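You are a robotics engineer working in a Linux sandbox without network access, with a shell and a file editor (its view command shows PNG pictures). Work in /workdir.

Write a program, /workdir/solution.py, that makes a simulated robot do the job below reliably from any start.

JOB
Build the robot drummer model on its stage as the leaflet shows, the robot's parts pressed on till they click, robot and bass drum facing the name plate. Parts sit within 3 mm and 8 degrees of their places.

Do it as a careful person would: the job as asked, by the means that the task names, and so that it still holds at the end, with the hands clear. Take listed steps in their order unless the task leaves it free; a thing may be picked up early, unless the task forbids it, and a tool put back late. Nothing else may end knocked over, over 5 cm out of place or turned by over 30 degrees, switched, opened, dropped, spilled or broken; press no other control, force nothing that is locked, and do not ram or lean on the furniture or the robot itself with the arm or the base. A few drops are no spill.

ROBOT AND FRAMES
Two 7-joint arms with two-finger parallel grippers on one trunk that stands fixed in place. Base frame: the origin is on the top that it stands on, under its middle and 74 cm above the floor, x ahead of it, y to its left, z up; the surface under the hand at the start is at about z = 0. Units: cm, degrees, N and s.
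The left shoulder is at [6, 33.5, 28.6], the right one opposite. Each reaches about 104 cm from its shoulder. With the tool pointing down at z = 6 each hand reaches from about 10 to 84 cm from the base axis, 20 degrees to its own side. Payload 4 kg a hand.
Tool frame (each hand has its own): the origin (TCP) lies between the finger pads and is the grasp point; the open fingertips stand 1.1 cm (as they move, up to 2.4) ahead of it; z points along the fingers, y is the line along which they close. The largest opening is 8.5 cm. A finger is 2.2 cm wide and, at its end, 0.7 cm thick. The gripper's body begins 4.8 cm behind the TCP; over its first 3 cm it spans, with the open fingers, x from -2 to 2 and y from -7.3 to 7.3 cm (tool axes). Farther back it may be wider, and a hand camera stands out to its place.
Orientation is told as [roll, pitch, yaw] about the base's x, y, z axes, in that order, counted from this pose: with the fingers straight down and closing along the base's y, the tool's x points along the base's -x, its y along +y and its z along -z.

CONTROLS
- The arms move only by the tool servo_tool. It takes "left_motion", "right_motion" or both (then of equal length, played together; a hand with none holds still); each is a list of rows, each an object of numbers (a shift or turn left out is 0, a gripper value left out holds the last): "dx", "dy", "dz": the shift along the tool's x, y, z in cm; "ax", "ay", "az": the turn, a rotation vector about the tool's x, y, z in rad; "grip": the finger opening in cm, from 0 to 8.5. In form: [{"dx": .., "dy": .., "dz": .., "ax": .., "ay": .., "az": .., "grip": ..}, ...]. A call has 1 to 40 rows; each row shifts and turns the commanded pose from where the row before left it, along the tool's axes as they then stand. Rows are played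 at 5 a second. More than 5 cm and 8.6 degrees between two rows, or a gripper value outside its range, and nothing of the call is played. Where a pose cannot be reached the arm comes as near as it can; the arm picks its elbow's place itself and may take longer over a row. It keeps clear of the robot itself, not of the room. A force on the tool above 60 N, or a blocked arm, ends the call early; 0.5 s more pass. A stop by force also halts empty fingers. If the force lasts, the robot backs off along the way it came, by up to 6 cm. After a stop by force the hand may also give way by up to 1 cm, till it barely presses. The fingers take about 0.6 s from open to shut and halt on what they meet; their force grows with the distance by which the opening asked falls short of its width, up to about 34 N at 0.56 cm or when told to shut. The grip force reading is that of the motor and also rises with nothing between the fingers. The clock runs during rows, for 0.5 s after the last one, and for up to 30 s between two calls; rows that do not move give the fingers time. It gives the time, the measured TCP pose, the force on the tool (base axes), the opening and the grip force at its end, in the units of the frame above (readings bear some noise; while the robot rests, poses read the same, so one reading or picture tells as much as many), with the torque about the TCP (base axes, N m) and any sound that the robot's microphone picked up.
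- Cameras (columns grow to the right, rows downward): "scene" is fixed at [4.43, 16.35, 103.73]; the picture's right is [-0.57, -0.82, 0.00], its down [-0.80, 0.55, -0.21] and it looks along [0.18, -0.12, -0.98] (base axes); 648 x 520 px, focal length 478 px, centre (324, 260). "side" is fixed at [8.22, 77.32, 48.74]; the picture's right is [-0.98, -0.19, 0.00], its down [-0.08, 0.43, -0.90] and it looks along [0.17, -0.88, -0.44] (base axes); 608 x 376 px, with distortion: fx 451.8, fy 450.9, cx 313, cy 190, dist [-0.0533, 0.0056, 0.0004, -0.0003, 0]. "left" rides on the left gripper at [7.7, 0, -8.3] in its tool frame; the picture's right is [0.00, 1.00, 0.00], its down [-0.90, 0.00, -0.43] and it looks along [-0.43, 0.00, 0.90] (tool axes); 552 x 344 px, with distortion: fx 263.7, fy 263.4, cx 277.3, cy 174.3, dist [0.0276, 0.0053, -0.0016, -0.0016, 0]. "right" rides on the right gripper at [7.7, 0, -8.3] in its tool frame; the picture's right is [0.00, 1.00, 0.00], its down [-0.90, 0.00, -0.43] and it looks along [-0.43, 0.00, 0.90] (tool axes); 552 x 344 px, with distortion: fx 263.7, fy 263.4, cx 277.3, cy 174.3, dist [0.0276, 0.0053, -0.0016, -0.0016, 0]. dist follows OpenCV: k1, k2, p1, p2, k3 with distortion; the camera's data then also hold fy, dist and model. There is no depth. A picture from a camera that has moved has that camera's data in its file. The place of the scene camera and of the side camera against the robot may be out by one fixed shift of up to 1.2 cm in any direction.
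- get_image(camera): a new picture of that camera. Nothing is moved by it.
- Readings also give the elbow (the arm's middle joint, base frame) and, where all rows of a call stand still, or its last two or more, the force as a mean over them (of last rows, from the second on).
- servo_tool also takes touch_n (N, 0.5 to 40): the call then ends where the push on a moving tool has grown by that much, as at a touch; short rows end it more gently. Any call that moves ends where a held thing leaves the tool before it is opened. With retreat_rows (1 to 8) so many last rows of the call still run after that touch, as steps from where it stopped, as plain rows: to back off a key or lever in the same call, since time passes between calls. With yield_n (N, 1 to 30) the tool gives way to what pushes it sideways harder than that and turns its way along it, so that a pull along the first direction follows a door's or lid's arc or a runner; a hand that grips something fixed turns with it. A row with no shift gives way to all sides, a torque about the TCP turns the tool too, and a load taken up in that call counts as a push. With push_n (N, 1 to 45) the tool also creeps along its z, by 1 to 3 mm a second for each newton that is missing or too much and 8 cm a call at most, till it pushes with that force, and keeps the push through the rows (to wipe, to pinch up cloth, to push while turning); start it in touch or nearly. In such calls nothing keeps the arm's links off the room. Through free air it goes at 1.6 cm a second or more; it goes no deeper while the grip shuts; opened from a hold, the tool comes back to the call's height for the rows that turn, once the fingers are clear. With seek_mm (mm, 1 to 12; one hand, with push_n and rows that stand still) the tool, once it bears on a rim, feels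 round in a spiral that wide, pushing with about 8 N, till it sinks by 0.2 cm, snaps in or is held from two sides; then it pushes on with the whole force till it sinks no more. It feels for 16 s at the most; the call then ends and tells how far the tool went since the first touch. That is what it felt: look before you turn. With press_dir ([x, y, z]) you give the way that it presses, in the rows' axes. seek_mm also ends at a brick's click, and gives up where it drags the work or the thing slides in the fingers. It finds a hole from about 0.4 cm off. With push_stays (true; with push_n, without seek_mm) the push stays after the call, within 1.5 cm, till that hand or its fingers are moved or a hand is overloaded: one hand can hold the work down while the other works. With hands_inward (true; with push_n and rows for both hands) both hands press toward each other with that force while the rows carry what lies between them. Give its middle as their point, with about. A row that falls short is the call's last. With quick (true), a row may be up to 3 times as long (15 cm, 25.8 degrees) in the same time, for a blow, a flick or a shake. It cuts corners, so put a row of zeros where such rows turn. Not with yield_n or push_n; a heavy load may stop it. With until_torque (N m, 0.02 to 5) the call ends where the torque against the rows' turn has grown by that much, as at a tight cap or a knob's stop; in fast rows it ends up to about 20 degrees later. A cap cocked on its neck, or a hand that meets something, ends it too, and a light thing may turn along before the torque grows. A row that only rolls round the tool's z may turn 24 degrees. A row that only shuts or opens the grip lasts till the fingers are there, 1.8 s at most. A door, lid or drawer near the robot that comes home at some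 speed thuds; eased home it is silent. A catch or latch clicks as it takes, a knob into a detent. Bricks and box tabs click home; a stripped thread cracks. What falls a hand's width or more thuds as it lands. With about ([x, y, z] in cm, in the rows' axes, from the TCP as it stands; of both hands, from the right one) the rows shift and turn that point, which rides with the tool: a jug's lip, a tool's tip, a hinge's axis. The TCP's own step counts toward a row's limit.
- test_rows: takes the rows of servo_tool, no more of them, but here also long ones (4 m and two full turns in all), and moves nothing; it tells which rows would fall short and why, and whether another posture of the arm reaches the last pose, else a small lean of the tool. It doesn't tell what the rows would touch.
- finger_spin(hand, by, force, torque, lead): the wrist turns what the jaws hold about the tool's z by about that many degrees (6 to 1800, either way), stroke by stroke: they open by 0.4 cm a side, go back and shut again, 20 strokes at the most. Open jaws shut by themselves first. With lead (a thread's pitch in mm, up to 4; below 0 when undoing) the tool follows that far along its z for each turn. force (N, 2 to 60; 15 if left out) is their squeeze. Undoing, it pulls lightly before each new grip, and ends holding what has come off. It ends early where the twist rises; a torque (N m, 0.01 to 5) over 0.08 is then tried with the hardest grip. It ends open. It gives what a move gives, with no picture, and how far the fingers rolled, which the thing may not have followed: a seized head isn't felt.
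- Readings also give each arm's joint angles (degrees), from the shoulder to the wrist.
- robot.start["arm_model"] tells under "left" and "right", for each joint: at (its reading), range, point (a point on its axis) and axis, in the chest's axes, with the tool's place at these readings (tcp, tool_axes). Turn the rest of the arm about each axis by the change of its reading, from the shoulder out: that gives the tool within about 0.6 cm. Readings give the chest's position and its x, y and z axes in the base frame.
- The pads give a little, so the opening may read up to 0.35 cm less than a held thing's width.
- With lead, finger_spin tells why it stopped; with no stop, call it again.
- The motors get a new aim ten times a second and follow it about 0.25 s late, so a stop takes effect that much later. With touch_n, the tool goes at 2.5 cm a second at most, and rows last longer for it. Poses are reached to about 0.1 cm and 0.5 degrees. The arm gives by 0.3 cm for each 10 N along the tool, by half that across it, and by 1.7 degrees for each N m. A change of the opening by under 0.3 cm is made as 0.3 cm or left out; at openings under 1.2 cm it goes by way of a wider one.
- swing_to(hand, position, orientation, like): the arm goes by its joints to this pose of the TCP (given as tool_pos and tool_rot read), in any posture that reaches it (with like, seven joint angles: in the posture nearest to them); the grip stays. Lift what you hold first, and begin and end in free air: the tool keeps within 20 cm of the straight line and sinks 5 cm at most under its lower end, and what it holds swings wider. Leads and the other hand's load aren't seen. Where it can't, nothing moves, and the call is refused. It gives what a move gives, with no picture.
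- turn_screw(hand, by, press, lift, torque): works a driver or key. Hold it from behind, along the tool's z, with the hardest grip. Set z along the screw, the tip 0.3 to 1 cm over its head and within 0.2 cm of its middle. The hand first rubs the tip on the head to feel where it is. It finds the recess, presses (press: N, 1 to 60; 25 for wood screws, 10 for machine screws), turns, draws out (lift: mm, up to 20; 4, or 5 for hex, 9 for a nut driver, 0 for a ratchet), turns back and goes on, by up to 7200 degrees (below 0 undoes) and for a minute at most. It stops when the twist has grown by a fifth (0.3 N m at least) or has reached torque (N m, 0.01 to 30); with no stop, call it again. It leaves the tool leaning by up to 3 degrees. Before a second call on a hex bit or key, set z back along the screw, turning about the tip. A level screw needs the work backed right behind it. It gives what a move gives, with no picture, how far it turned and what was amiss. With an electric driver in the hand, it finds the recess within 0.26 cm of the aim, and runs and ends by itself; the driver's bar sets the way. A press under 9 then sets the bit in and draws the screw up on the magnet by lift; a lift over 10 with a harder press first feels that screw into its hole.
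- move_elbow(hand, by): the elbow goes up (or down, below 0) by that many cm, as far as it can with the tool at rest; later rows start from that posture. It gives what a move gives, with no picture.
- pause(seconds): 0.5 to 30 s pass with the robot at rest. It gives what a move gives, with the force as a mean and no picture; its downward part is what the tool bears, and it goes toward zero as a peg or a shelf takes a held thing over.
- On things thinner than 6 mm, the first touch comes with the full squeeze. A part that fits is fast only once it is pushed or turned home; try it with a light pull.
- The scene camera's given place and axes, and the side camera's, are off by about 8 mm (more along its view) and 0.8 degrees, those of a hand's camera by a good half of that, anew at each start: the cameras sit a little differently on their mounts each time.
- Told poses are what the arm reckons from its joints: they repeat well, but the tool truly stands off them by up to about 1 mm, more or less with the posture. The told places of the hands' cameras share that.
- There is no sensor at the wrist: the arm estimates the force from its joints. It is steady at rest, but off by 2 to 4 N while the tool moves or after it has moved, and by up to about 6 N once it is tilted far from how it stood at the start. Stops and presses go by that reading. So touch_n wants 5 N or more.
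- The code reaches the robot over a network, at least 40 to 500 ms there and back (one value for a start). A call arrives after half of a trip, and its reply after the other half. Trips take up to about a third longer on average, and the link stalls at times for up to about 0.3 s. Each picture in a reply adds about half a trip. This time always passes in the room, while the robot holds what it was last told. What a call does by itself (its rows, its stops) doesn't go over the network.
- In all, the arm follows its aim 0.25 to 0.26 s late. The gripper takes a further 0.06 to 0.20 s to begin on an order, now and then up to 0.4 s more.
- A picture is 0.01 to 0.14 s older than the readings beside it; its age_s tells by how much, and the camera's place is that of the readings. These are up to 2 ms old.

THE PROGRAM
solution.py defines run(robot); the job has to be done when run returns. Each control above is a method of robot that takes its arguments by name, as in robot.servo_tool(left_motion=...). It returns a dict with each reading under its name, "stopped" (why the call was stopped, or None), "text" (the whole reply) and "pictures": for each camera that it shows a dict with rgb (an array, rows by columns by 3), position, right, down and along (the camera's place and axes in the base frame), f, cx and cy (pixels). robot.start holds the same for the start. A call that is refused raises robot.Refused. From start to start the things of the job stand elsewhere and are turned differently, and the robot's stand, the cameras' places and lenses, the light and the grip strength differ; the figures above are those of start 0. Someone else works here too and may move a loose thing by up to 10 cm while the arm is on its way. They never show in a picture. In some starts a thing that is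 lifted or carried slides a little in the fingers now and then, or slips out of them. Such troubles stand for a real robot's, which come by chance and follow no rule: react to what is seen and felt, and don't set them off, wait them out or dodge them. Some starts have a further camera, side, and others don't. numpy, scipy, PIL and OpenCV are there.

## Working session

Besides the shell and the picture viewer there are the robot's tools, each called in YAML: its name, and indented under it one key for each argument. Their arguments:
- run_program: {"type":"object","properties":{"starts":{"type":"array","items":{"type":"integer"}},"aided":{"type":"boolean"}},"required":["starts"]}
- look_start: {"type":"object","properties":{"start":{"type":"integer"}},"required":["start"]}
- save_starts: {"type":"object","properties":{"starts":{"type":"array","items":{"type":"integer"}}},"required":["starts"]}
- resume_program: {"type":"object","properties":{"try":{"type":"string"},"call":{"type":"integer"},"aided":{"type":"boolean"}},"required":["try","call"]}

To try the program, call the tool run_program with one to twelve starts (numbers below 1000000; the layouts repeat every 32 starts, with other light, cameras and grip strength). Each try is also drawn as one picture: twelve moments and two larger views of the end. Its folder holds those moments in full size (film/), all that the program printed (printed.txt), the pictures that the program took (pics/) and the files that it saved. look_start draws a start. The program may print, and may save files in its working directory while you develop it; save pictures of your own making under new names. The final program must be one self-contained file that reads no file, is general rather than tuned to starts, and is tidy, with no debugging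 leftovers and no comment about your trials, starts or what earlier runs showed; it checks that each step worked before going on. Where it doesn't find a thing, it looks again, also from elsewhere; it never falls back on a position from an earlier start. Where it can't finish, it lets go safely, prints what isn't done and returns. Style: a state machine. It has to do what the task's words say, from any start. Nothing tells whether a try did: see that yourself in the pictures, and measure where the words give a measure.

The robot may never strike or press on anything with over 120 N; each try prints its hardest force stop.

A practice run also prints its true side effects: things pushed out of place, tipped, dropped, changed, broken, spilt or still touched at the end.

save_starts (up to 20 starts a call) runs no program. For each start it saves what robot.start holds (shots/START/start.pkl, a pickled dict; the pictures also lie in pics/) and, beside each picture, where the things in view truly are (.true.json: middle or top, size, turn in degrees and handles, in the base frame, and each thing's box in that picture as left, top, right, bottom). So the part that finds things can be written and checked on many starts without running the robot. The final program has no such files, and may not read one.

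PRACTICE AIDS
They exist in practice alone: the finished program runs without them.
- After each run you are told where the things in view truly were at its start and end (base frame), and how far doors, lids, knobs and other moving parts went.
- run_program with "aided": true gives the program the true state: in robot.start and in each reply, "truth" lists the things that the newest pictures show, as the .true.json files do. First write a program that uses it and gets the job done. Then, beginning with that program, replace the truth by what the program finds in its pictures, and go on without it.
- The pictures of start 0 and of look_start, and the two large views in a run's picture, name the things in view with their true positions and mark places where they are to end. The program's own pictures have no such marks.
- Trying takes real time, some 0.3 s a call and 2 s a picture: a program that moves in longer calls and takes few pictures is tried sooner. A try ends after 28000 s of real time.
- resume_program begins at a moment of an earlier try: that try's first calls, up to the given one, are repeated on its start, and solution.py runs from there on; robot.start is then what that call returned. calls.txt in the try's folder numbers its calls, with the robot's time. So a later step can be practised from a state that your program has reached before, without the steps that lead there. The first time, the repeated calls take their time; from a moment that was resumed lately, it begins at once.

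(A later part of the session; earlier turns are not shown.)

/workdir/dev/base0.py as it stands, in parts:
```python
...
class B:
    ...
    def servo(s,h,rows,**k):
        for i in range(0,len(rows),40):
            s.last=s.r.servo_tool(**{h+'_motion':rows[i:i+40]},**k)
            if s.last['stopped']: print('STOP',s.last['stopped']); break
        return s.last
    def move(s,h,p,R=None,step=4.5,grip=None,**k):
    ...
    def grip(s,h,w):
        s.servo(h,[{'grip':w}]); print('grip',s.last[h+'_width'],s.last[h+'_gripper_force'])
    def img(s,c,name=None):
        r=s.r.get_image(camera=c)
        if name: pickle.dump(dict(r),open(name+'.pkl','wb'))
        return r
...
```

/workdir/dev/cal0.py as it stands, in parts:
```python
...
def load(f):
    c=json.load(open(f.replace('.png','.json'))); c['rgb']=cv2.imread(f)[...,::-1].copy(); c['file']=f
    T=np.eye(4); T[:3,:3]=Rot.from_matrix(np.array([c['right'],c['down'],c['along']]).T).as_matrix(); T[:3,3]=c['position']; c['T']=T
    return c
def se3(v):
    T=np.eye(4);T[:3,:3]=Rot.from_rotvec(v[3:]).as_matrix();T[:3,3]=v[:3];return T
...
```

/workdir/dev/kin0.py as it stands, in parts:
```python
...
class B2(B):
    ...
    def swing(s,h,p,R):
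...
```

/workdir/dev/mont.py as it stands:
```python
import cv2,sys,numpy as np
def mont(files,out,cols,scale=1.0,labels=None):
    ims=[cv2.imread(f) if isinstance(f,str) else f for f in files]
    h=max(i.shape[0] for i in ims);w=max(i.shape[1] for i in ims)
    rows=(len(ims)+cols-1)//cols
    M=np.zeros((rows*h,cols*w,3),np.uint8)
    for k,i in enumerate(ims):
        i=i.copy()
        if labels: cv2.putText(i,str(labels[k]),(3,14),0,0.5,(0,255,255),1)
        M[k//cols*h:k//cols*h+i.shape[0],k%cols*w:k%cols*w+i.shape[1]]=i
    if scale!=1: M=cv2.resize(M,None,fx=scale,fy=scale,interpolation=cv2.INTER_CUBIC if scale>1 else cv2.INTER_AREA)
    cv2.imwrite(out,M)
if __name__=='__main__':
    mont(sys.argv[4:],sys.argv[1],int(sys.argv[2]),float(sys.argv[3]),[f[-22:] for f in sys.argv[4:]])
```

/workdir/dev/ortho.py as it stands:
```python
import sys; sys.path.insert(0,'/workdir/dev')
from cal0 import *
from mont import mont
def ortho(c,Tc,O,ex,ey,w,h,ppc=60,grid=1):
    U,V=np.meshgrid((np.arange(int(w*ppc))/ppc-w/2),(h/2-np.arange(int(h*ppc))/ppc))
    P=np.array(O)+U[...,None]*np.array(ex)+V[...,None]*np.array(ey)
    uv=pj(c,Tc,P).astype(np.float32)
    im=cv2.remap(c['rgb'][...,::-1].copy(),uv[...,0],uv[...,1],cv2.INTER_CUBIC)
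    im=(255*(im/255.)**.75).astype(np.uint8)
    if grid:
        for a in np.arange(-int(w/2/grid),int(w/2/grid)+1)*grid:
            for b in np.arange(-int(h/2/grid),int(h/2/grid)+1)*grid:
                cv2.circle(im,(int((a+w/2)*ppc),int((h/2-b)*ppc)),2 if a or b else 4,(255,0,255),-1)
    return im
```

View /workdir/tmp/a.png

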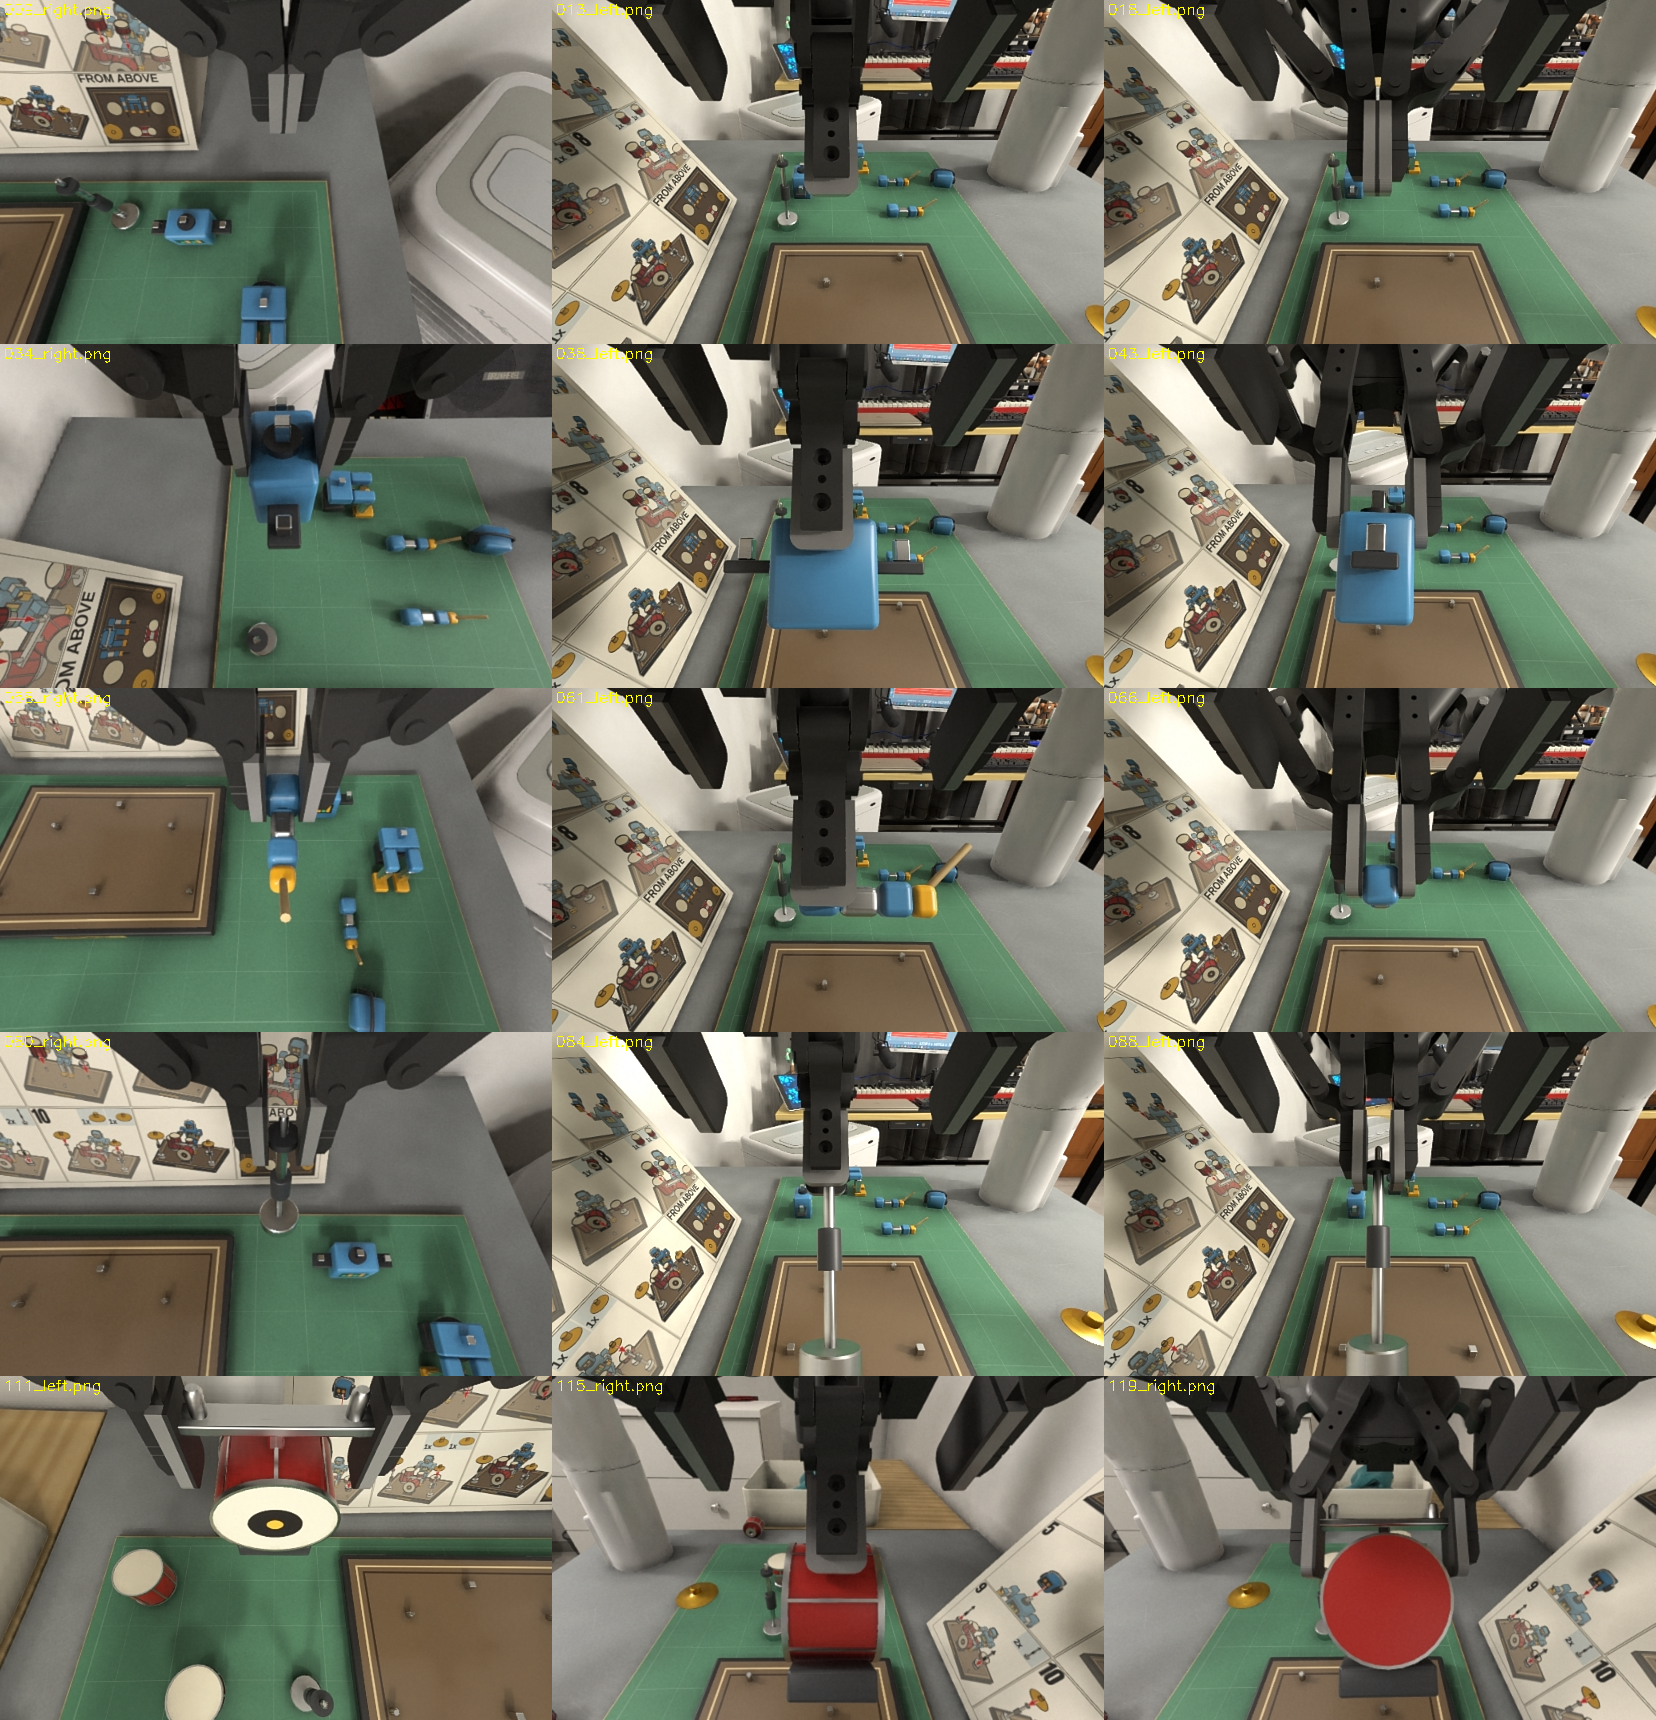

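```bash
cd /workdir; python3 - <<'E'
import sys; sys.path.insert(0,'dev')
from ortho import *
x=pickle.load(open('tmp/cal14.pkl','rb'))['right']
ims=[]
def O(f,*a,**k):
    c=load(glob.glob(f)[0]);return ortho(c,c['T']@se3(x[:6]),*a,**k)
ex,ey=[0,-1,0],[1,0,0]
for f in ('007','018','028'):
    ims.append(O(f'runs/005*/pics/{f}_right.png',[44.3,-35.5,5.6],ex,ey,7,9,60))
ims.append(O(f'runs/005*/pics/007_right.png',[44.3,-35.5,1.5],ex,ey,7,9,60))
ims.append(O(f'runs/005*/pics/028_right.png',[44.3,-37.3,3.9],[1,0,0],[0,0,1],7,9,60))
ims.append(O(f'runs/005*/pics/012_right.png',[42.4,-27,3.9],ex,[0,0,1],7,9,60))
ims.append(O(f'runs/005*/pics/067_right.png',[28.8,-29,2.2],ex,ey,7,9,60))
ims.append(O(f'runs/005*/pics/052_right.png',[28.8,-29,2.2],ex,ey,7,9,60))
a=np.radians(-10);hx=[np.cos(a),np.sin(a),0];hy=[-np.sin(a),np.cos(a),0]
ims.append(O(f'runs/005*/pics/052_right.png',[21,-29.3,3.0],hx,hy,7,9,60))
ims.append(O(f'runs/005*/pics/047_right.png',np.array([21,-29.3,1.9])-1.3*np.array(hy),hx,[0,0,1],7,9,60))
mont(ims,'tmp/a.png',5,1)
E
```

```text
(no output)
```

View /workdir/tmp/a.png

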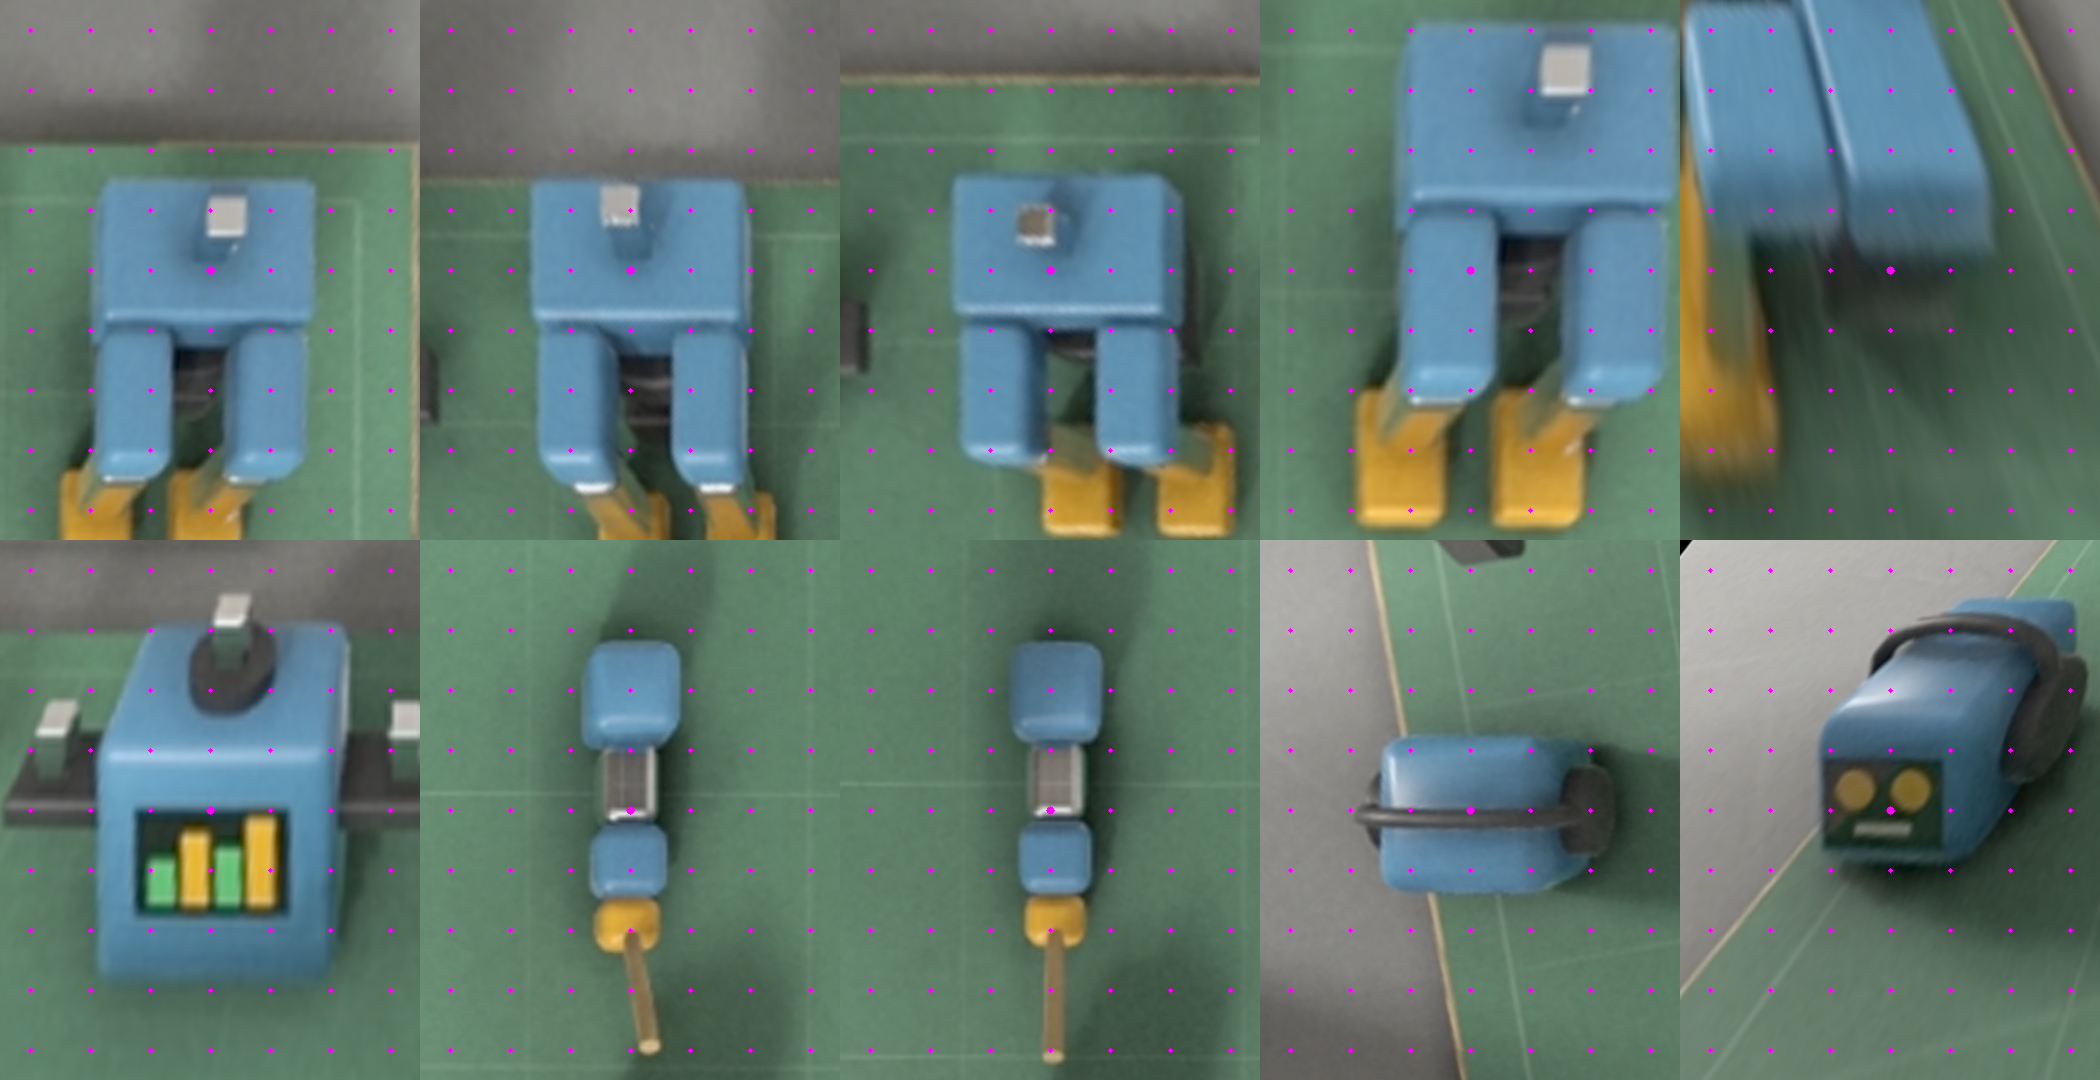

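```bash
cd /workdir; cat dev/base0.py dev/kin0.py > solution.py; cat >> solution.py <<'E'
def run(robot):
    b=B2(robot)
    h='left'
    def st(tag):
        l=b.last;print(tag,l['clock'],l[h+'_tool_pos'],l[h+'_tool_rot'],'F',l[h+'_contact_force'],l.get(h+'_mean force'),'T',l[h+'_torque'],'w',l[h+'_width'],l['stopped'],[x for x in l['text'].split('\n') if not x.startswith(('left','right','chest','clock'))])
    b.swing(h,[43.3,30,18],[0,0,-90]);b.move(h,[43.3,30,7.0],[0,0,-90],grip=7)
    st('a')
    for i in range(3): b.servo(h,[{}]);st('zero')
    for i in range(4): b.servo(h,[{'dx':.03}]);st('dx.03')
    for i in range(4): b.servo(h,[{'dx':-.03}]);st('dx-.03')
    for i in range(3): b.move(h,[43.3,30,7.0],[0,0,-90]);st('corr')
    b.grip(h,0);st('grip');b.move(h,[43.3,30,20]);b.move(h,[40.1,4.1,20],[0,0,-90])
    for dx,dy in ((0,0),(.1,0),(.2,0),(.3,0),(-.1,0),(-.2,0),(-.3,0),(0,.1),(0,.2),(0,.3),(0,-.1),(0,-.2),(0,-.3)):
        p=np.array([40.1+dx,4.1+dy,9.9])
        b.move(h,p,[0,0,-90]);b.move(h,p,[0,0,-90])
        b.servo(h,[{'dz':.15}]*12,touch_n=5);st('PROBE %s %s'%(dx,dy))
        b.servo(h,[{'dz':-.5}]*3)
    for dx,dy in ((.3,0),(-.25,.25)):
        p=np.array([40.1+dx,4.1+dy,9.9])
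        b.move(h,p,[0,0,-90])
        b.servo(h,[{}]*3,push_n=10,seek_mm=5);st('SEEK %s %s'%(dx,dy))
        b.servo(h,[{'dz':-.5}]*3)
    b.img('scene')
E
```

```text
(no output)
```

run_program:
  starts: [13]

```text
start 13: the program ran to its end; ended at 137 s after 78 calls; force stops 0; side effects: dr floor is still touched; picture: runs/010_start13/film.png
truly, at the start (base frame, cm): model stage middle [37.3, -2.5, 2.2], turned -90.0 degrees; model bass drum middle [42.8, 17.5, 5.3], turned -90.0 degrees; small model tom middle [14.7, 14.4, 1.4], turned -116.0 degrees; large model tom middle [14.7, 40.1, 2.0], turned -132.0 degrees; model floor tom middle [43.3, 30.0, 3.5], turned -90.0 degrees; model snare drum middle [33.3, 23.5, 3.4], turned -90.0 degrees; model cymbal stand middle [33.3, 14.5, 6.3], turned -90.0 degrees; large model cymbal middle [6.1, 20.4, 0.8], turned -13.0 degrees; model cymbal stand middle [53.9, -18.6, 4.8], turned 10.0 degrees; small model cymbal middle [19.4, -8.6, 1.7], turned 46.0 degrees; seated robot legs middle [43.3, -35.5, 3.7], turned -90.0 degrees; robot torso middle [43.8, -27.0, 3.6], turned -90.0 degrees; robot arm middle [28.2, -21.5, 2.4], turned -90.0 degrees; robot arm middle [28.2, -29.0, 2.4], turned -90.0 degrees; robot head middle [20.8, -23.4, 2.2], turned -103.0 degrees; green project board middle [34.3, -2.5, 0.5], turned -90.0 degrees
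truly, at the end (base frame, cm): model stage middle [37.3, -2.5, 2.2], turned -90.0 degrees; model bass drum middle [42.8, 17.5, 5.3], turned -90.0 degrees; small model tom middle [14.7, 14.4, 1.4], turned -116.0 degrees; large model tom middle [14.7, 40.1, 2.0], turned -132.0 degrees; model floor tom middle [40.1, 4.1, 6.5], turned -76.0 degrees; model snare drum middle [33.3, 23.5, 3.4], turned -90.0 degrees; model cymbal stand middle [33.3, 14.5, 6.3], turned -90.0 degrees; large model cymbal middle [6.1, 20.4, 0.8], turned -13.0 degrees; model cymbal stand middle [53.9, -18.6, 4.8], turned 10.0 degrees; small model cymbal middle [19.4, -8.6, 1.7], turned 46.0 degrees; seated robot legs middle [43.3, -35.5, 3.7], turned -90.0 degrees; robot torso middle [43.8, -27.0, 3.6], turned -90.0 degrees; robot arm middle [28.2, -21.5, 2.4], turned -90.0 degrees; robot arm middle [28.2, -29.0, 2.4], turned -90.0 degrees; robot head middle [20.8, -23.4, 2.2], turned -103.0 degrees; green project board middle [34.3, -2.5, 0.5], turned -90.0 degrees
ine, as far along as the tool got ["stopped in row 7 (left hand): the force on the tool changed by as much as was asked; the commanded pose now lies on the row's line, as far along as the tool got"]
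left t 113.9 [40.1  3.8  9.9] err [ 0.06 -0.09 -0.05] aerr 0.24 F [0.3, 1.0, 0.5] w 4.56 J [40.2, 33.8, -0.3, 102.5, 0.2, 43.9, -130.5]
left t 115.0 [40.1  3.8  9.9] err [0.01 0.07 0.  ] aerr 0.30 F [0.8, -1.0, 0.6] w 4.56 J [40.3, 33.4, -0.1, 103.2, 0.2, 43.2, -130.8]
STOP stopped in row 7 (left hand): the force on the tool changed by as much as was asked; the commanded pose now lies on the row's line, as far along as the tool got
PROBE 0 -0.3 117.2 [40.05, 3.88, 9.34] [0.2, -0.1, -89.8] F [0.2, -0.8, 1.1] None T [-0.01, -0.21, 0.07] w 4.56 stopped in row 7 (left hand): the force on the tool changed by as much as was asked; the commanded pose now lies on the row's line, as far along as the tool got ["stopped in row 7 (left hand): the force on the tool changed by as much as was asked; the commanded pose now lies on the row's line, as far along as the tool got"]
left t 119.8 [40.4  4.1  9.9] err [ 0.03 -0.02  0.06] aerr 0.37 F [-0.6, 0.4, 1.2] w 4.56 J [40.0, 33.4, 0.1, 103.0, -0.1, 43.4, -130.1]
STOP stopped in row 3 (left hand): it sank and bears again, or is held from two sides; the commanded pose is now the measured one
SEEK 0.3 0 126.2 [40.11, 4.3, 8.45] [-0.4, -0.6, -89.8] F [-0.8, 0.4, 1.4] [-0.99, 0.29, 7.81] T [-0.2, -0.12, 0.07] w 4.56 stopped in row 3 (left hand): it sank and bears again, or is held from two sides; the commanded pose is now the measured one ['the left tool went since the first touch: [-0.31, 0.25, -0.88]', 'stopped in row 3 (left hand): it sank and bears again, or is held from two sides; the commanded pose is now the measured one']
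left t 128.9 [39.85  4.35  9.9 ] err [0.07 0.02 0.02] aerr 0.17 F [-0.1, 0.3, 0.0] w 4.56 J [40.3, 33.0, 0.5, 103.9, -0.6, 43.1, -129.5]
STOP stopped in row 3 (left hand): it sank and bears again, or is held from two sides; the commanded pose is now the measured one
SEEK -0.25 0.25 134.5 [40.02, 4.23, 8.47] [0.3, -0.1, -89.9] F [0.3, 0.0, 2.4] [-0.77, 1.05, 8.06] T [-0.13, 0.12, -0.03] w 4.56 stopped in row 3 (left hand): it sank and bears again, or is held from two sides; the commanded pose is now the measured one ['the left tool went since the first touch: [0.14, -0.15, -0.88]', 'stopped in row 3 (left hand): it sank and bears again, or is held from two sides; the commanded pose is now the measured one']
```

```bash
cd /workdir; grep -vE "^left t|^STOP" runs/010*/printed.txt | cut -c1-330
```

```text
swing left dt 13.6 dq 254 [43.3 30.  18. ] err [ 0.04 -0.03 -0.01] aerr 0.30 qerr [ 2.  0.  2. -0. -1.  0.  1.] None
a 15.2 [43.33, 30.07, 6.95] [0.0, 0.2, -89.7] F [-0.7, -0.1, 1.5] None T [-0.09, -0.1, -0.07] w 7.04 None []
zero 16.3 [43.32, 30.06, 6.99] [0.1, 0.2, -89.7] F [-0.9, -0.2, 1.3] [-0.84, -0.18, 1.3] T [-0.1, -0.13, -0.06] w 7.04 None []
zero 17.4 [43.31, 30.06, 6.98] [0.1, 0.2, -89.7] F [-0.7, -0.2, 1.3] [-0.81, -0.13, 1.27] T [-0.07, -0.11, -0.06] w 7.04 None []
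zero 18.5 [43.31, 30.06, 6.98] [0.1, 0.2, -89.7] F [-0.8, -0.1, 1.1] [-0.8, -0.14, 1.29] T [-0.1, -0.15, -0.06] w 7.04 None []
dx.03 19.6 [43.31, 30.06, 6.98] [0.1, 0.2, -89.7] F [-0.8, -0.1, 1.3] None T [-0.08, -0.1, -0.06] w 7.04 None []
dx.03 20.6 [43.31, 30.06, 6.98] [0.1, 0.2, -89.7] F [-0.8, -0.2, 1.4] None T [-0.09, -0.11, -0.08] w 7.04 None []
dx.03 21.7 [43.31, 30.06, 6.98] [0.1, 0.2, -89.7] F [-0.8, -0.1, 1.4] None T [-0.11, -0.12, -0.07] w 7.04 None []
dx.03 22.8 [43.36, 30.16, 7.0] [0.1, 0.2, -89.7] F [-0.9, -0.6, 1.2] None T [-0.03, -0.13, -0.09] w 7.04 None []
dx-.03 24.0 [43.36, 30.16, 7.0] [0.1, 0.2, -89.7] F [-1.2, -0.2, 1.1] None T [-0.09, -0.18, -0.1] w 7.04 None []
dx-.03 25.2 [43.33, 30.05, 7.0] [0.1, 0.2, -89.7] F [-0.6, 0.1, 1.0] None T [-0.15, -0.04, -0.07] w 7.04 None []
dx-.03 26.3 [43.34, 30.06, 7.01] [0.1, 0.2, -89.7] F [-0.8, 0.0, 1.0] None T [-0.11, -0.08, -0.08] w 7.04 None []
dx-.03 27.3 [43.33, 30.06, 7.0] [0.1, 0.2, -89.7] F [-0.6, 0.2, 1.1] None T [-0.17, -0.06, -0.09] w 7.04 None []
corr 28.4 [43.28, 29.97, 7.0] [-0.1, -0.2, -90.3] F [-0.7, 0.0, 1.0] None T [-0.2, -0.11, -0.1] w 7.04 None []
corr 29.5 [43.29, 29.97, 6.99] [0.1, 0.2, -89.7] F [-0.5, -0.2, 0.7] None T [-0.15, -0.04, -0.14] w 7.04 None []
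corr 30.6 [43.34, 30.1, 7.0] [0.0, -0.1, -90.1] F [-0.3, -0.6, 0.3] None T [-0.03, -0.06, -0.13] w 7.04 None []
grip 4.6 44.7
grip 32.6 [43.34, 30.09, 7.01] [0.1, -0.1, -90.1] F [-0.7, -0.6, 0.4] [-0.61, -0.67, 0.32] T [-0.04, -0.06, -0.12] w 4.6 None []
PROBE 0 0 42.6 [40.07, 3.98, 9.34] [-0.1, 0.1, -90.0] F [-0.1, -0.4, 0.9] None T [0.0, 0.04, 0.0] w 4.56 stopped in row 7 (left hand): the force on the tool changed by as much as was asked; the commanded pose now lies on the row's line, as far along as the tool got ["stopped in row 7 (left hand): the force on the tool changed by
PROBE 0.1 0 48.5 [40.26, 4.13, 9.34] [-0.1, 0.1, -90.0] F [-0.7, 0.6, 2.0] None T [-0.17, -0.07, 0.02] w 4.56 stopped in row 6 (left hand): the force on the tool changed by as much as was asked; the commanded pose now lies on the row's line, as far along as the tool got ["stopped in row 6 (left hand): the force on the tool chang
PROBE 0.2 0 54.5 [40.33, 4.02, 9.35] [-0.2, 0.1, -90.1] F [-0.1, -0.1, 1.9] None T [-0.04, 0.2, 0.04] w 4.56 stopped in row 7 (left hand): the force on the tool changed by as much as was asked; the commanded pose now lies on the row's line, as far along as the tool got ["stopped in row 7 (left hand): the force on the tool change
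PROBE 0.3 0 60.3 [40.43, 4.08, 9.35] [-0.2, 0.1, -90.1] F [-1.2, 0.0, 1.6] None T [-0.07, -0.15, 0.17] w 4.56 stopped in row 6 (left hand): the force on the tool changed by as much as was asked; the commanded pose now lies on the row's line, as far along as the tool got ["stopped in row 6 (left hand): the force on the tool chang
PROBE -0.1 0 67.5 [40.04, 4.17, 8.46] [0.2, 0.0, -89.6] F [0.0, -0.3, 1.5] None T [-0.04, -0.03, 0.11] w 4.56 stopped in row 12 (left hand): the force on the tool changed by as much as was asked; the commanded pose now lies on the row's line, as far along as the tool got ["stopped in row 12 (left hand): the force on the tool cha
PROBE -0.2 0 73.3 [39.88, 4.08, 9.36] [0.2, 0.0, -90.1] F [-0.2, -0.1, 1.3] None T [-0.24, 0.09, 0.12] w 4.56 stopped in row 6 (left hand): the force on the tool changed by as much as was asked; the commanded pose now lies on the row's line, as far along as the tool got ["stopped in row 6 (left hand): the force on the tool chang
PROBE -0.3 0 79.3 [39.79, 4.12, 9.35] [-0.2, 0.1, -90.1] F [-0.9, 0.4, 2.1] None T [-0.31, 0.03, 0.23] w 4.56 stopped in row 6 (left hand): the force on the tool changed by as much as was asked; the commanded pose now lies on the row's line, as far along as the tool got ["stopped in row 6 (left hand): the force on the tool chang
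PROBE 0 0.1 86.5 [40.13, 4.19, 8.44] [-0.2, 0.1, -89.6] F [-0.5, -0.5, 1.3] None T [-0.01, 0.03, -0.07] w 4.56 stopped in row 12 (left hand): the force on the tool changed by as much as was asked; the commanded pose now lies on the row's line, as far along as the tool got ["stopped in row 12 (left hand): the force on the tool ch
PROBE 0 0.2 93.7 [40.13, 4.22, 8.44] [-0.2, 0.0, -90.1] F [-1.0, -1.5, 1.6] None T [0.01, -0.07, 0.02] w 4.56 stopped in row 12 (left hand): the force on the tool changed by as much as was asked; the commanded pose now lies on the row's line, as far along as the tool got ["stopped in row 12 (left hand): the force on the tool cha
PROBE 0 0.3 99.5 [40.05, 4.36, 9.33] [-0.2, 0.1, -90.1] F [-1.9, -0.3, 0.5] None T [-0.03, -0.3, -0.01] w 4.56 stopped in row 6 (left hand): the force on the tool changed by as much as was asked; the commanded pose now lies on the row's line, as far along as the tool got ["stopped in row 6 (left hand): the force on the tool chan
PROBE 0 -0.1 105.3 [40.1, 3.96, 9.35] [-0.2, 0.1, -90.1] F [-1.3, -0.4, 2.0] None T [0.01, -0.18, 0.11] w 4.56 stopped in row 6 (left hand): the force on the tool changed by as much as was asked; the commanded pose now lies on the row's line, as far along as the tool got ["stopped in row 6 (left hand): the force on the tool chan
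PROBE 0 -0.2 111.3 [40.03, 3.88, 9.33] [0.3, -0.1, -90.1] F [0.0, 0.5, 1.7] None T [-0.1, 0.06, 0.06] w 4.56 stopped in row 7 (left hand): the force on the tool changed by as much as was asked; the commanded pose now lies on the row's line, as far along as the tool got ["stopped in row 7 (left hand): the force on the tool change
PROBE 0 -0.3 117.2 [40.05, 3.88, 9.34] [0.2, -0.1, -89.8] F [0.2, -0.8, 1.1] None T [-0.01, -0.21, 0.07] w 4.56 stopped in row 7 (left hand): the force on the tool changed by as much as was asked; the commanded pose now lies on the row's line, as far along as the tool got ["stopped in row 7 (left hand): the force on the tool cha
SEEK 0.3 0 126.2 [40.11, 4.3, 8.45] [-0.4, -0.6, -89.8] F [-0.8, 0.4, 1.4] [-0.99, 0.29, 7.81] T [-0.2, -0.12, 0.07] w 4.56 stopped in row 3 (left hand): it sank and bears again, or is held from two sides; the commanded pose is now the measured one ['the left tool went since the first touch: [-0.31, 0.25, -0.88]', 'stopped in ro
SEEK -0.25 0.25 134.5 [40.02, 4.23, 8.47] [0.3, -0.1, -89.9] F [0.3, 0.0, 2.4] [-0.77, 1.05, 8.06] T [-0.13, 0.12, -0.03] w 4.56 stopped in row 3 (left hand): it sank and bears again, or is held from two sides; the commanded pose is now the measured one ['the left tool went since the first touch: [0.14, -0.15, -0.88]', 'stopped 
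```

```bash
cd /workdir; cat dev/base0.py dev/kin0.py > solution.py; cat >> solution.py <<'E'
def run(robot):
    b=B2(robot);t0=time.time()
    h='right'
    import builtins
    out=builtins.print
    globals()['print']=lambda *a:None
    def st(tag):
        l=b.last;out(tag,l['clock'],l[h+'_tool_pos'],l[h+'_tool_rot'],'F',l[h+'_contact_force'],l.get(h+'_mean force'),'w',l[h+'_width'],[x[:110] for x in l['text'].split('\n') if not x.startswith(('left','right','chest','clock'))],[k for k in l if not k.startswith(('left','right','chest'))])
    def put(g,yaw,w,p,off,yaw2=None):
        yaw2=yaw if yaw2 is None else yaw2
        b.move(h,[g[0],g[1],20],[0,0,yaw],grip=w);b.move(h,g,[0,0,yaw]);b.grip(h,0);st('grip');b.move(h,[g[0],g[1],20])
        b.move(h,[p[0],p[1],20],[0,0,yaw2]);b.move(h,np.add(p,[off[0],off[1],1.3]),[0,0,yaw2]);st('hover');out('goal',p)
        b.servo(h,[{}]*3,push_n=10,seek_mm=4);st('seek10')
        b.servo(h,[{}]*5,push_n=18);st('push18')
        b.servo(h,[{}]*5,push_n=28);st('push28')
        b.img(h)
        b.grip(h,w);b.move(h,[p[0],p[1],20]);out('wall',time.time()-t0)
    put([44.7,-35.5,6.5],0,5.5,[43.1,-2.5,8.1],[.2,.1])
    put([43.8,-27,5.5],-90,5,[43.1,-2.5,11.8],[-.1,.2])
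    put([28.9,-29,3.5],0,2.5,[41.2,-5.6,12.3],[.1,.1])
    put([28.3,-36.5,3.8],-90,4.5,[43.1,-2.5,14.5],[.2,-.1])
    b.move(h,[36,-8,16],[0,-35,20]);b.img(h)
E
```

```text
(no output)
```

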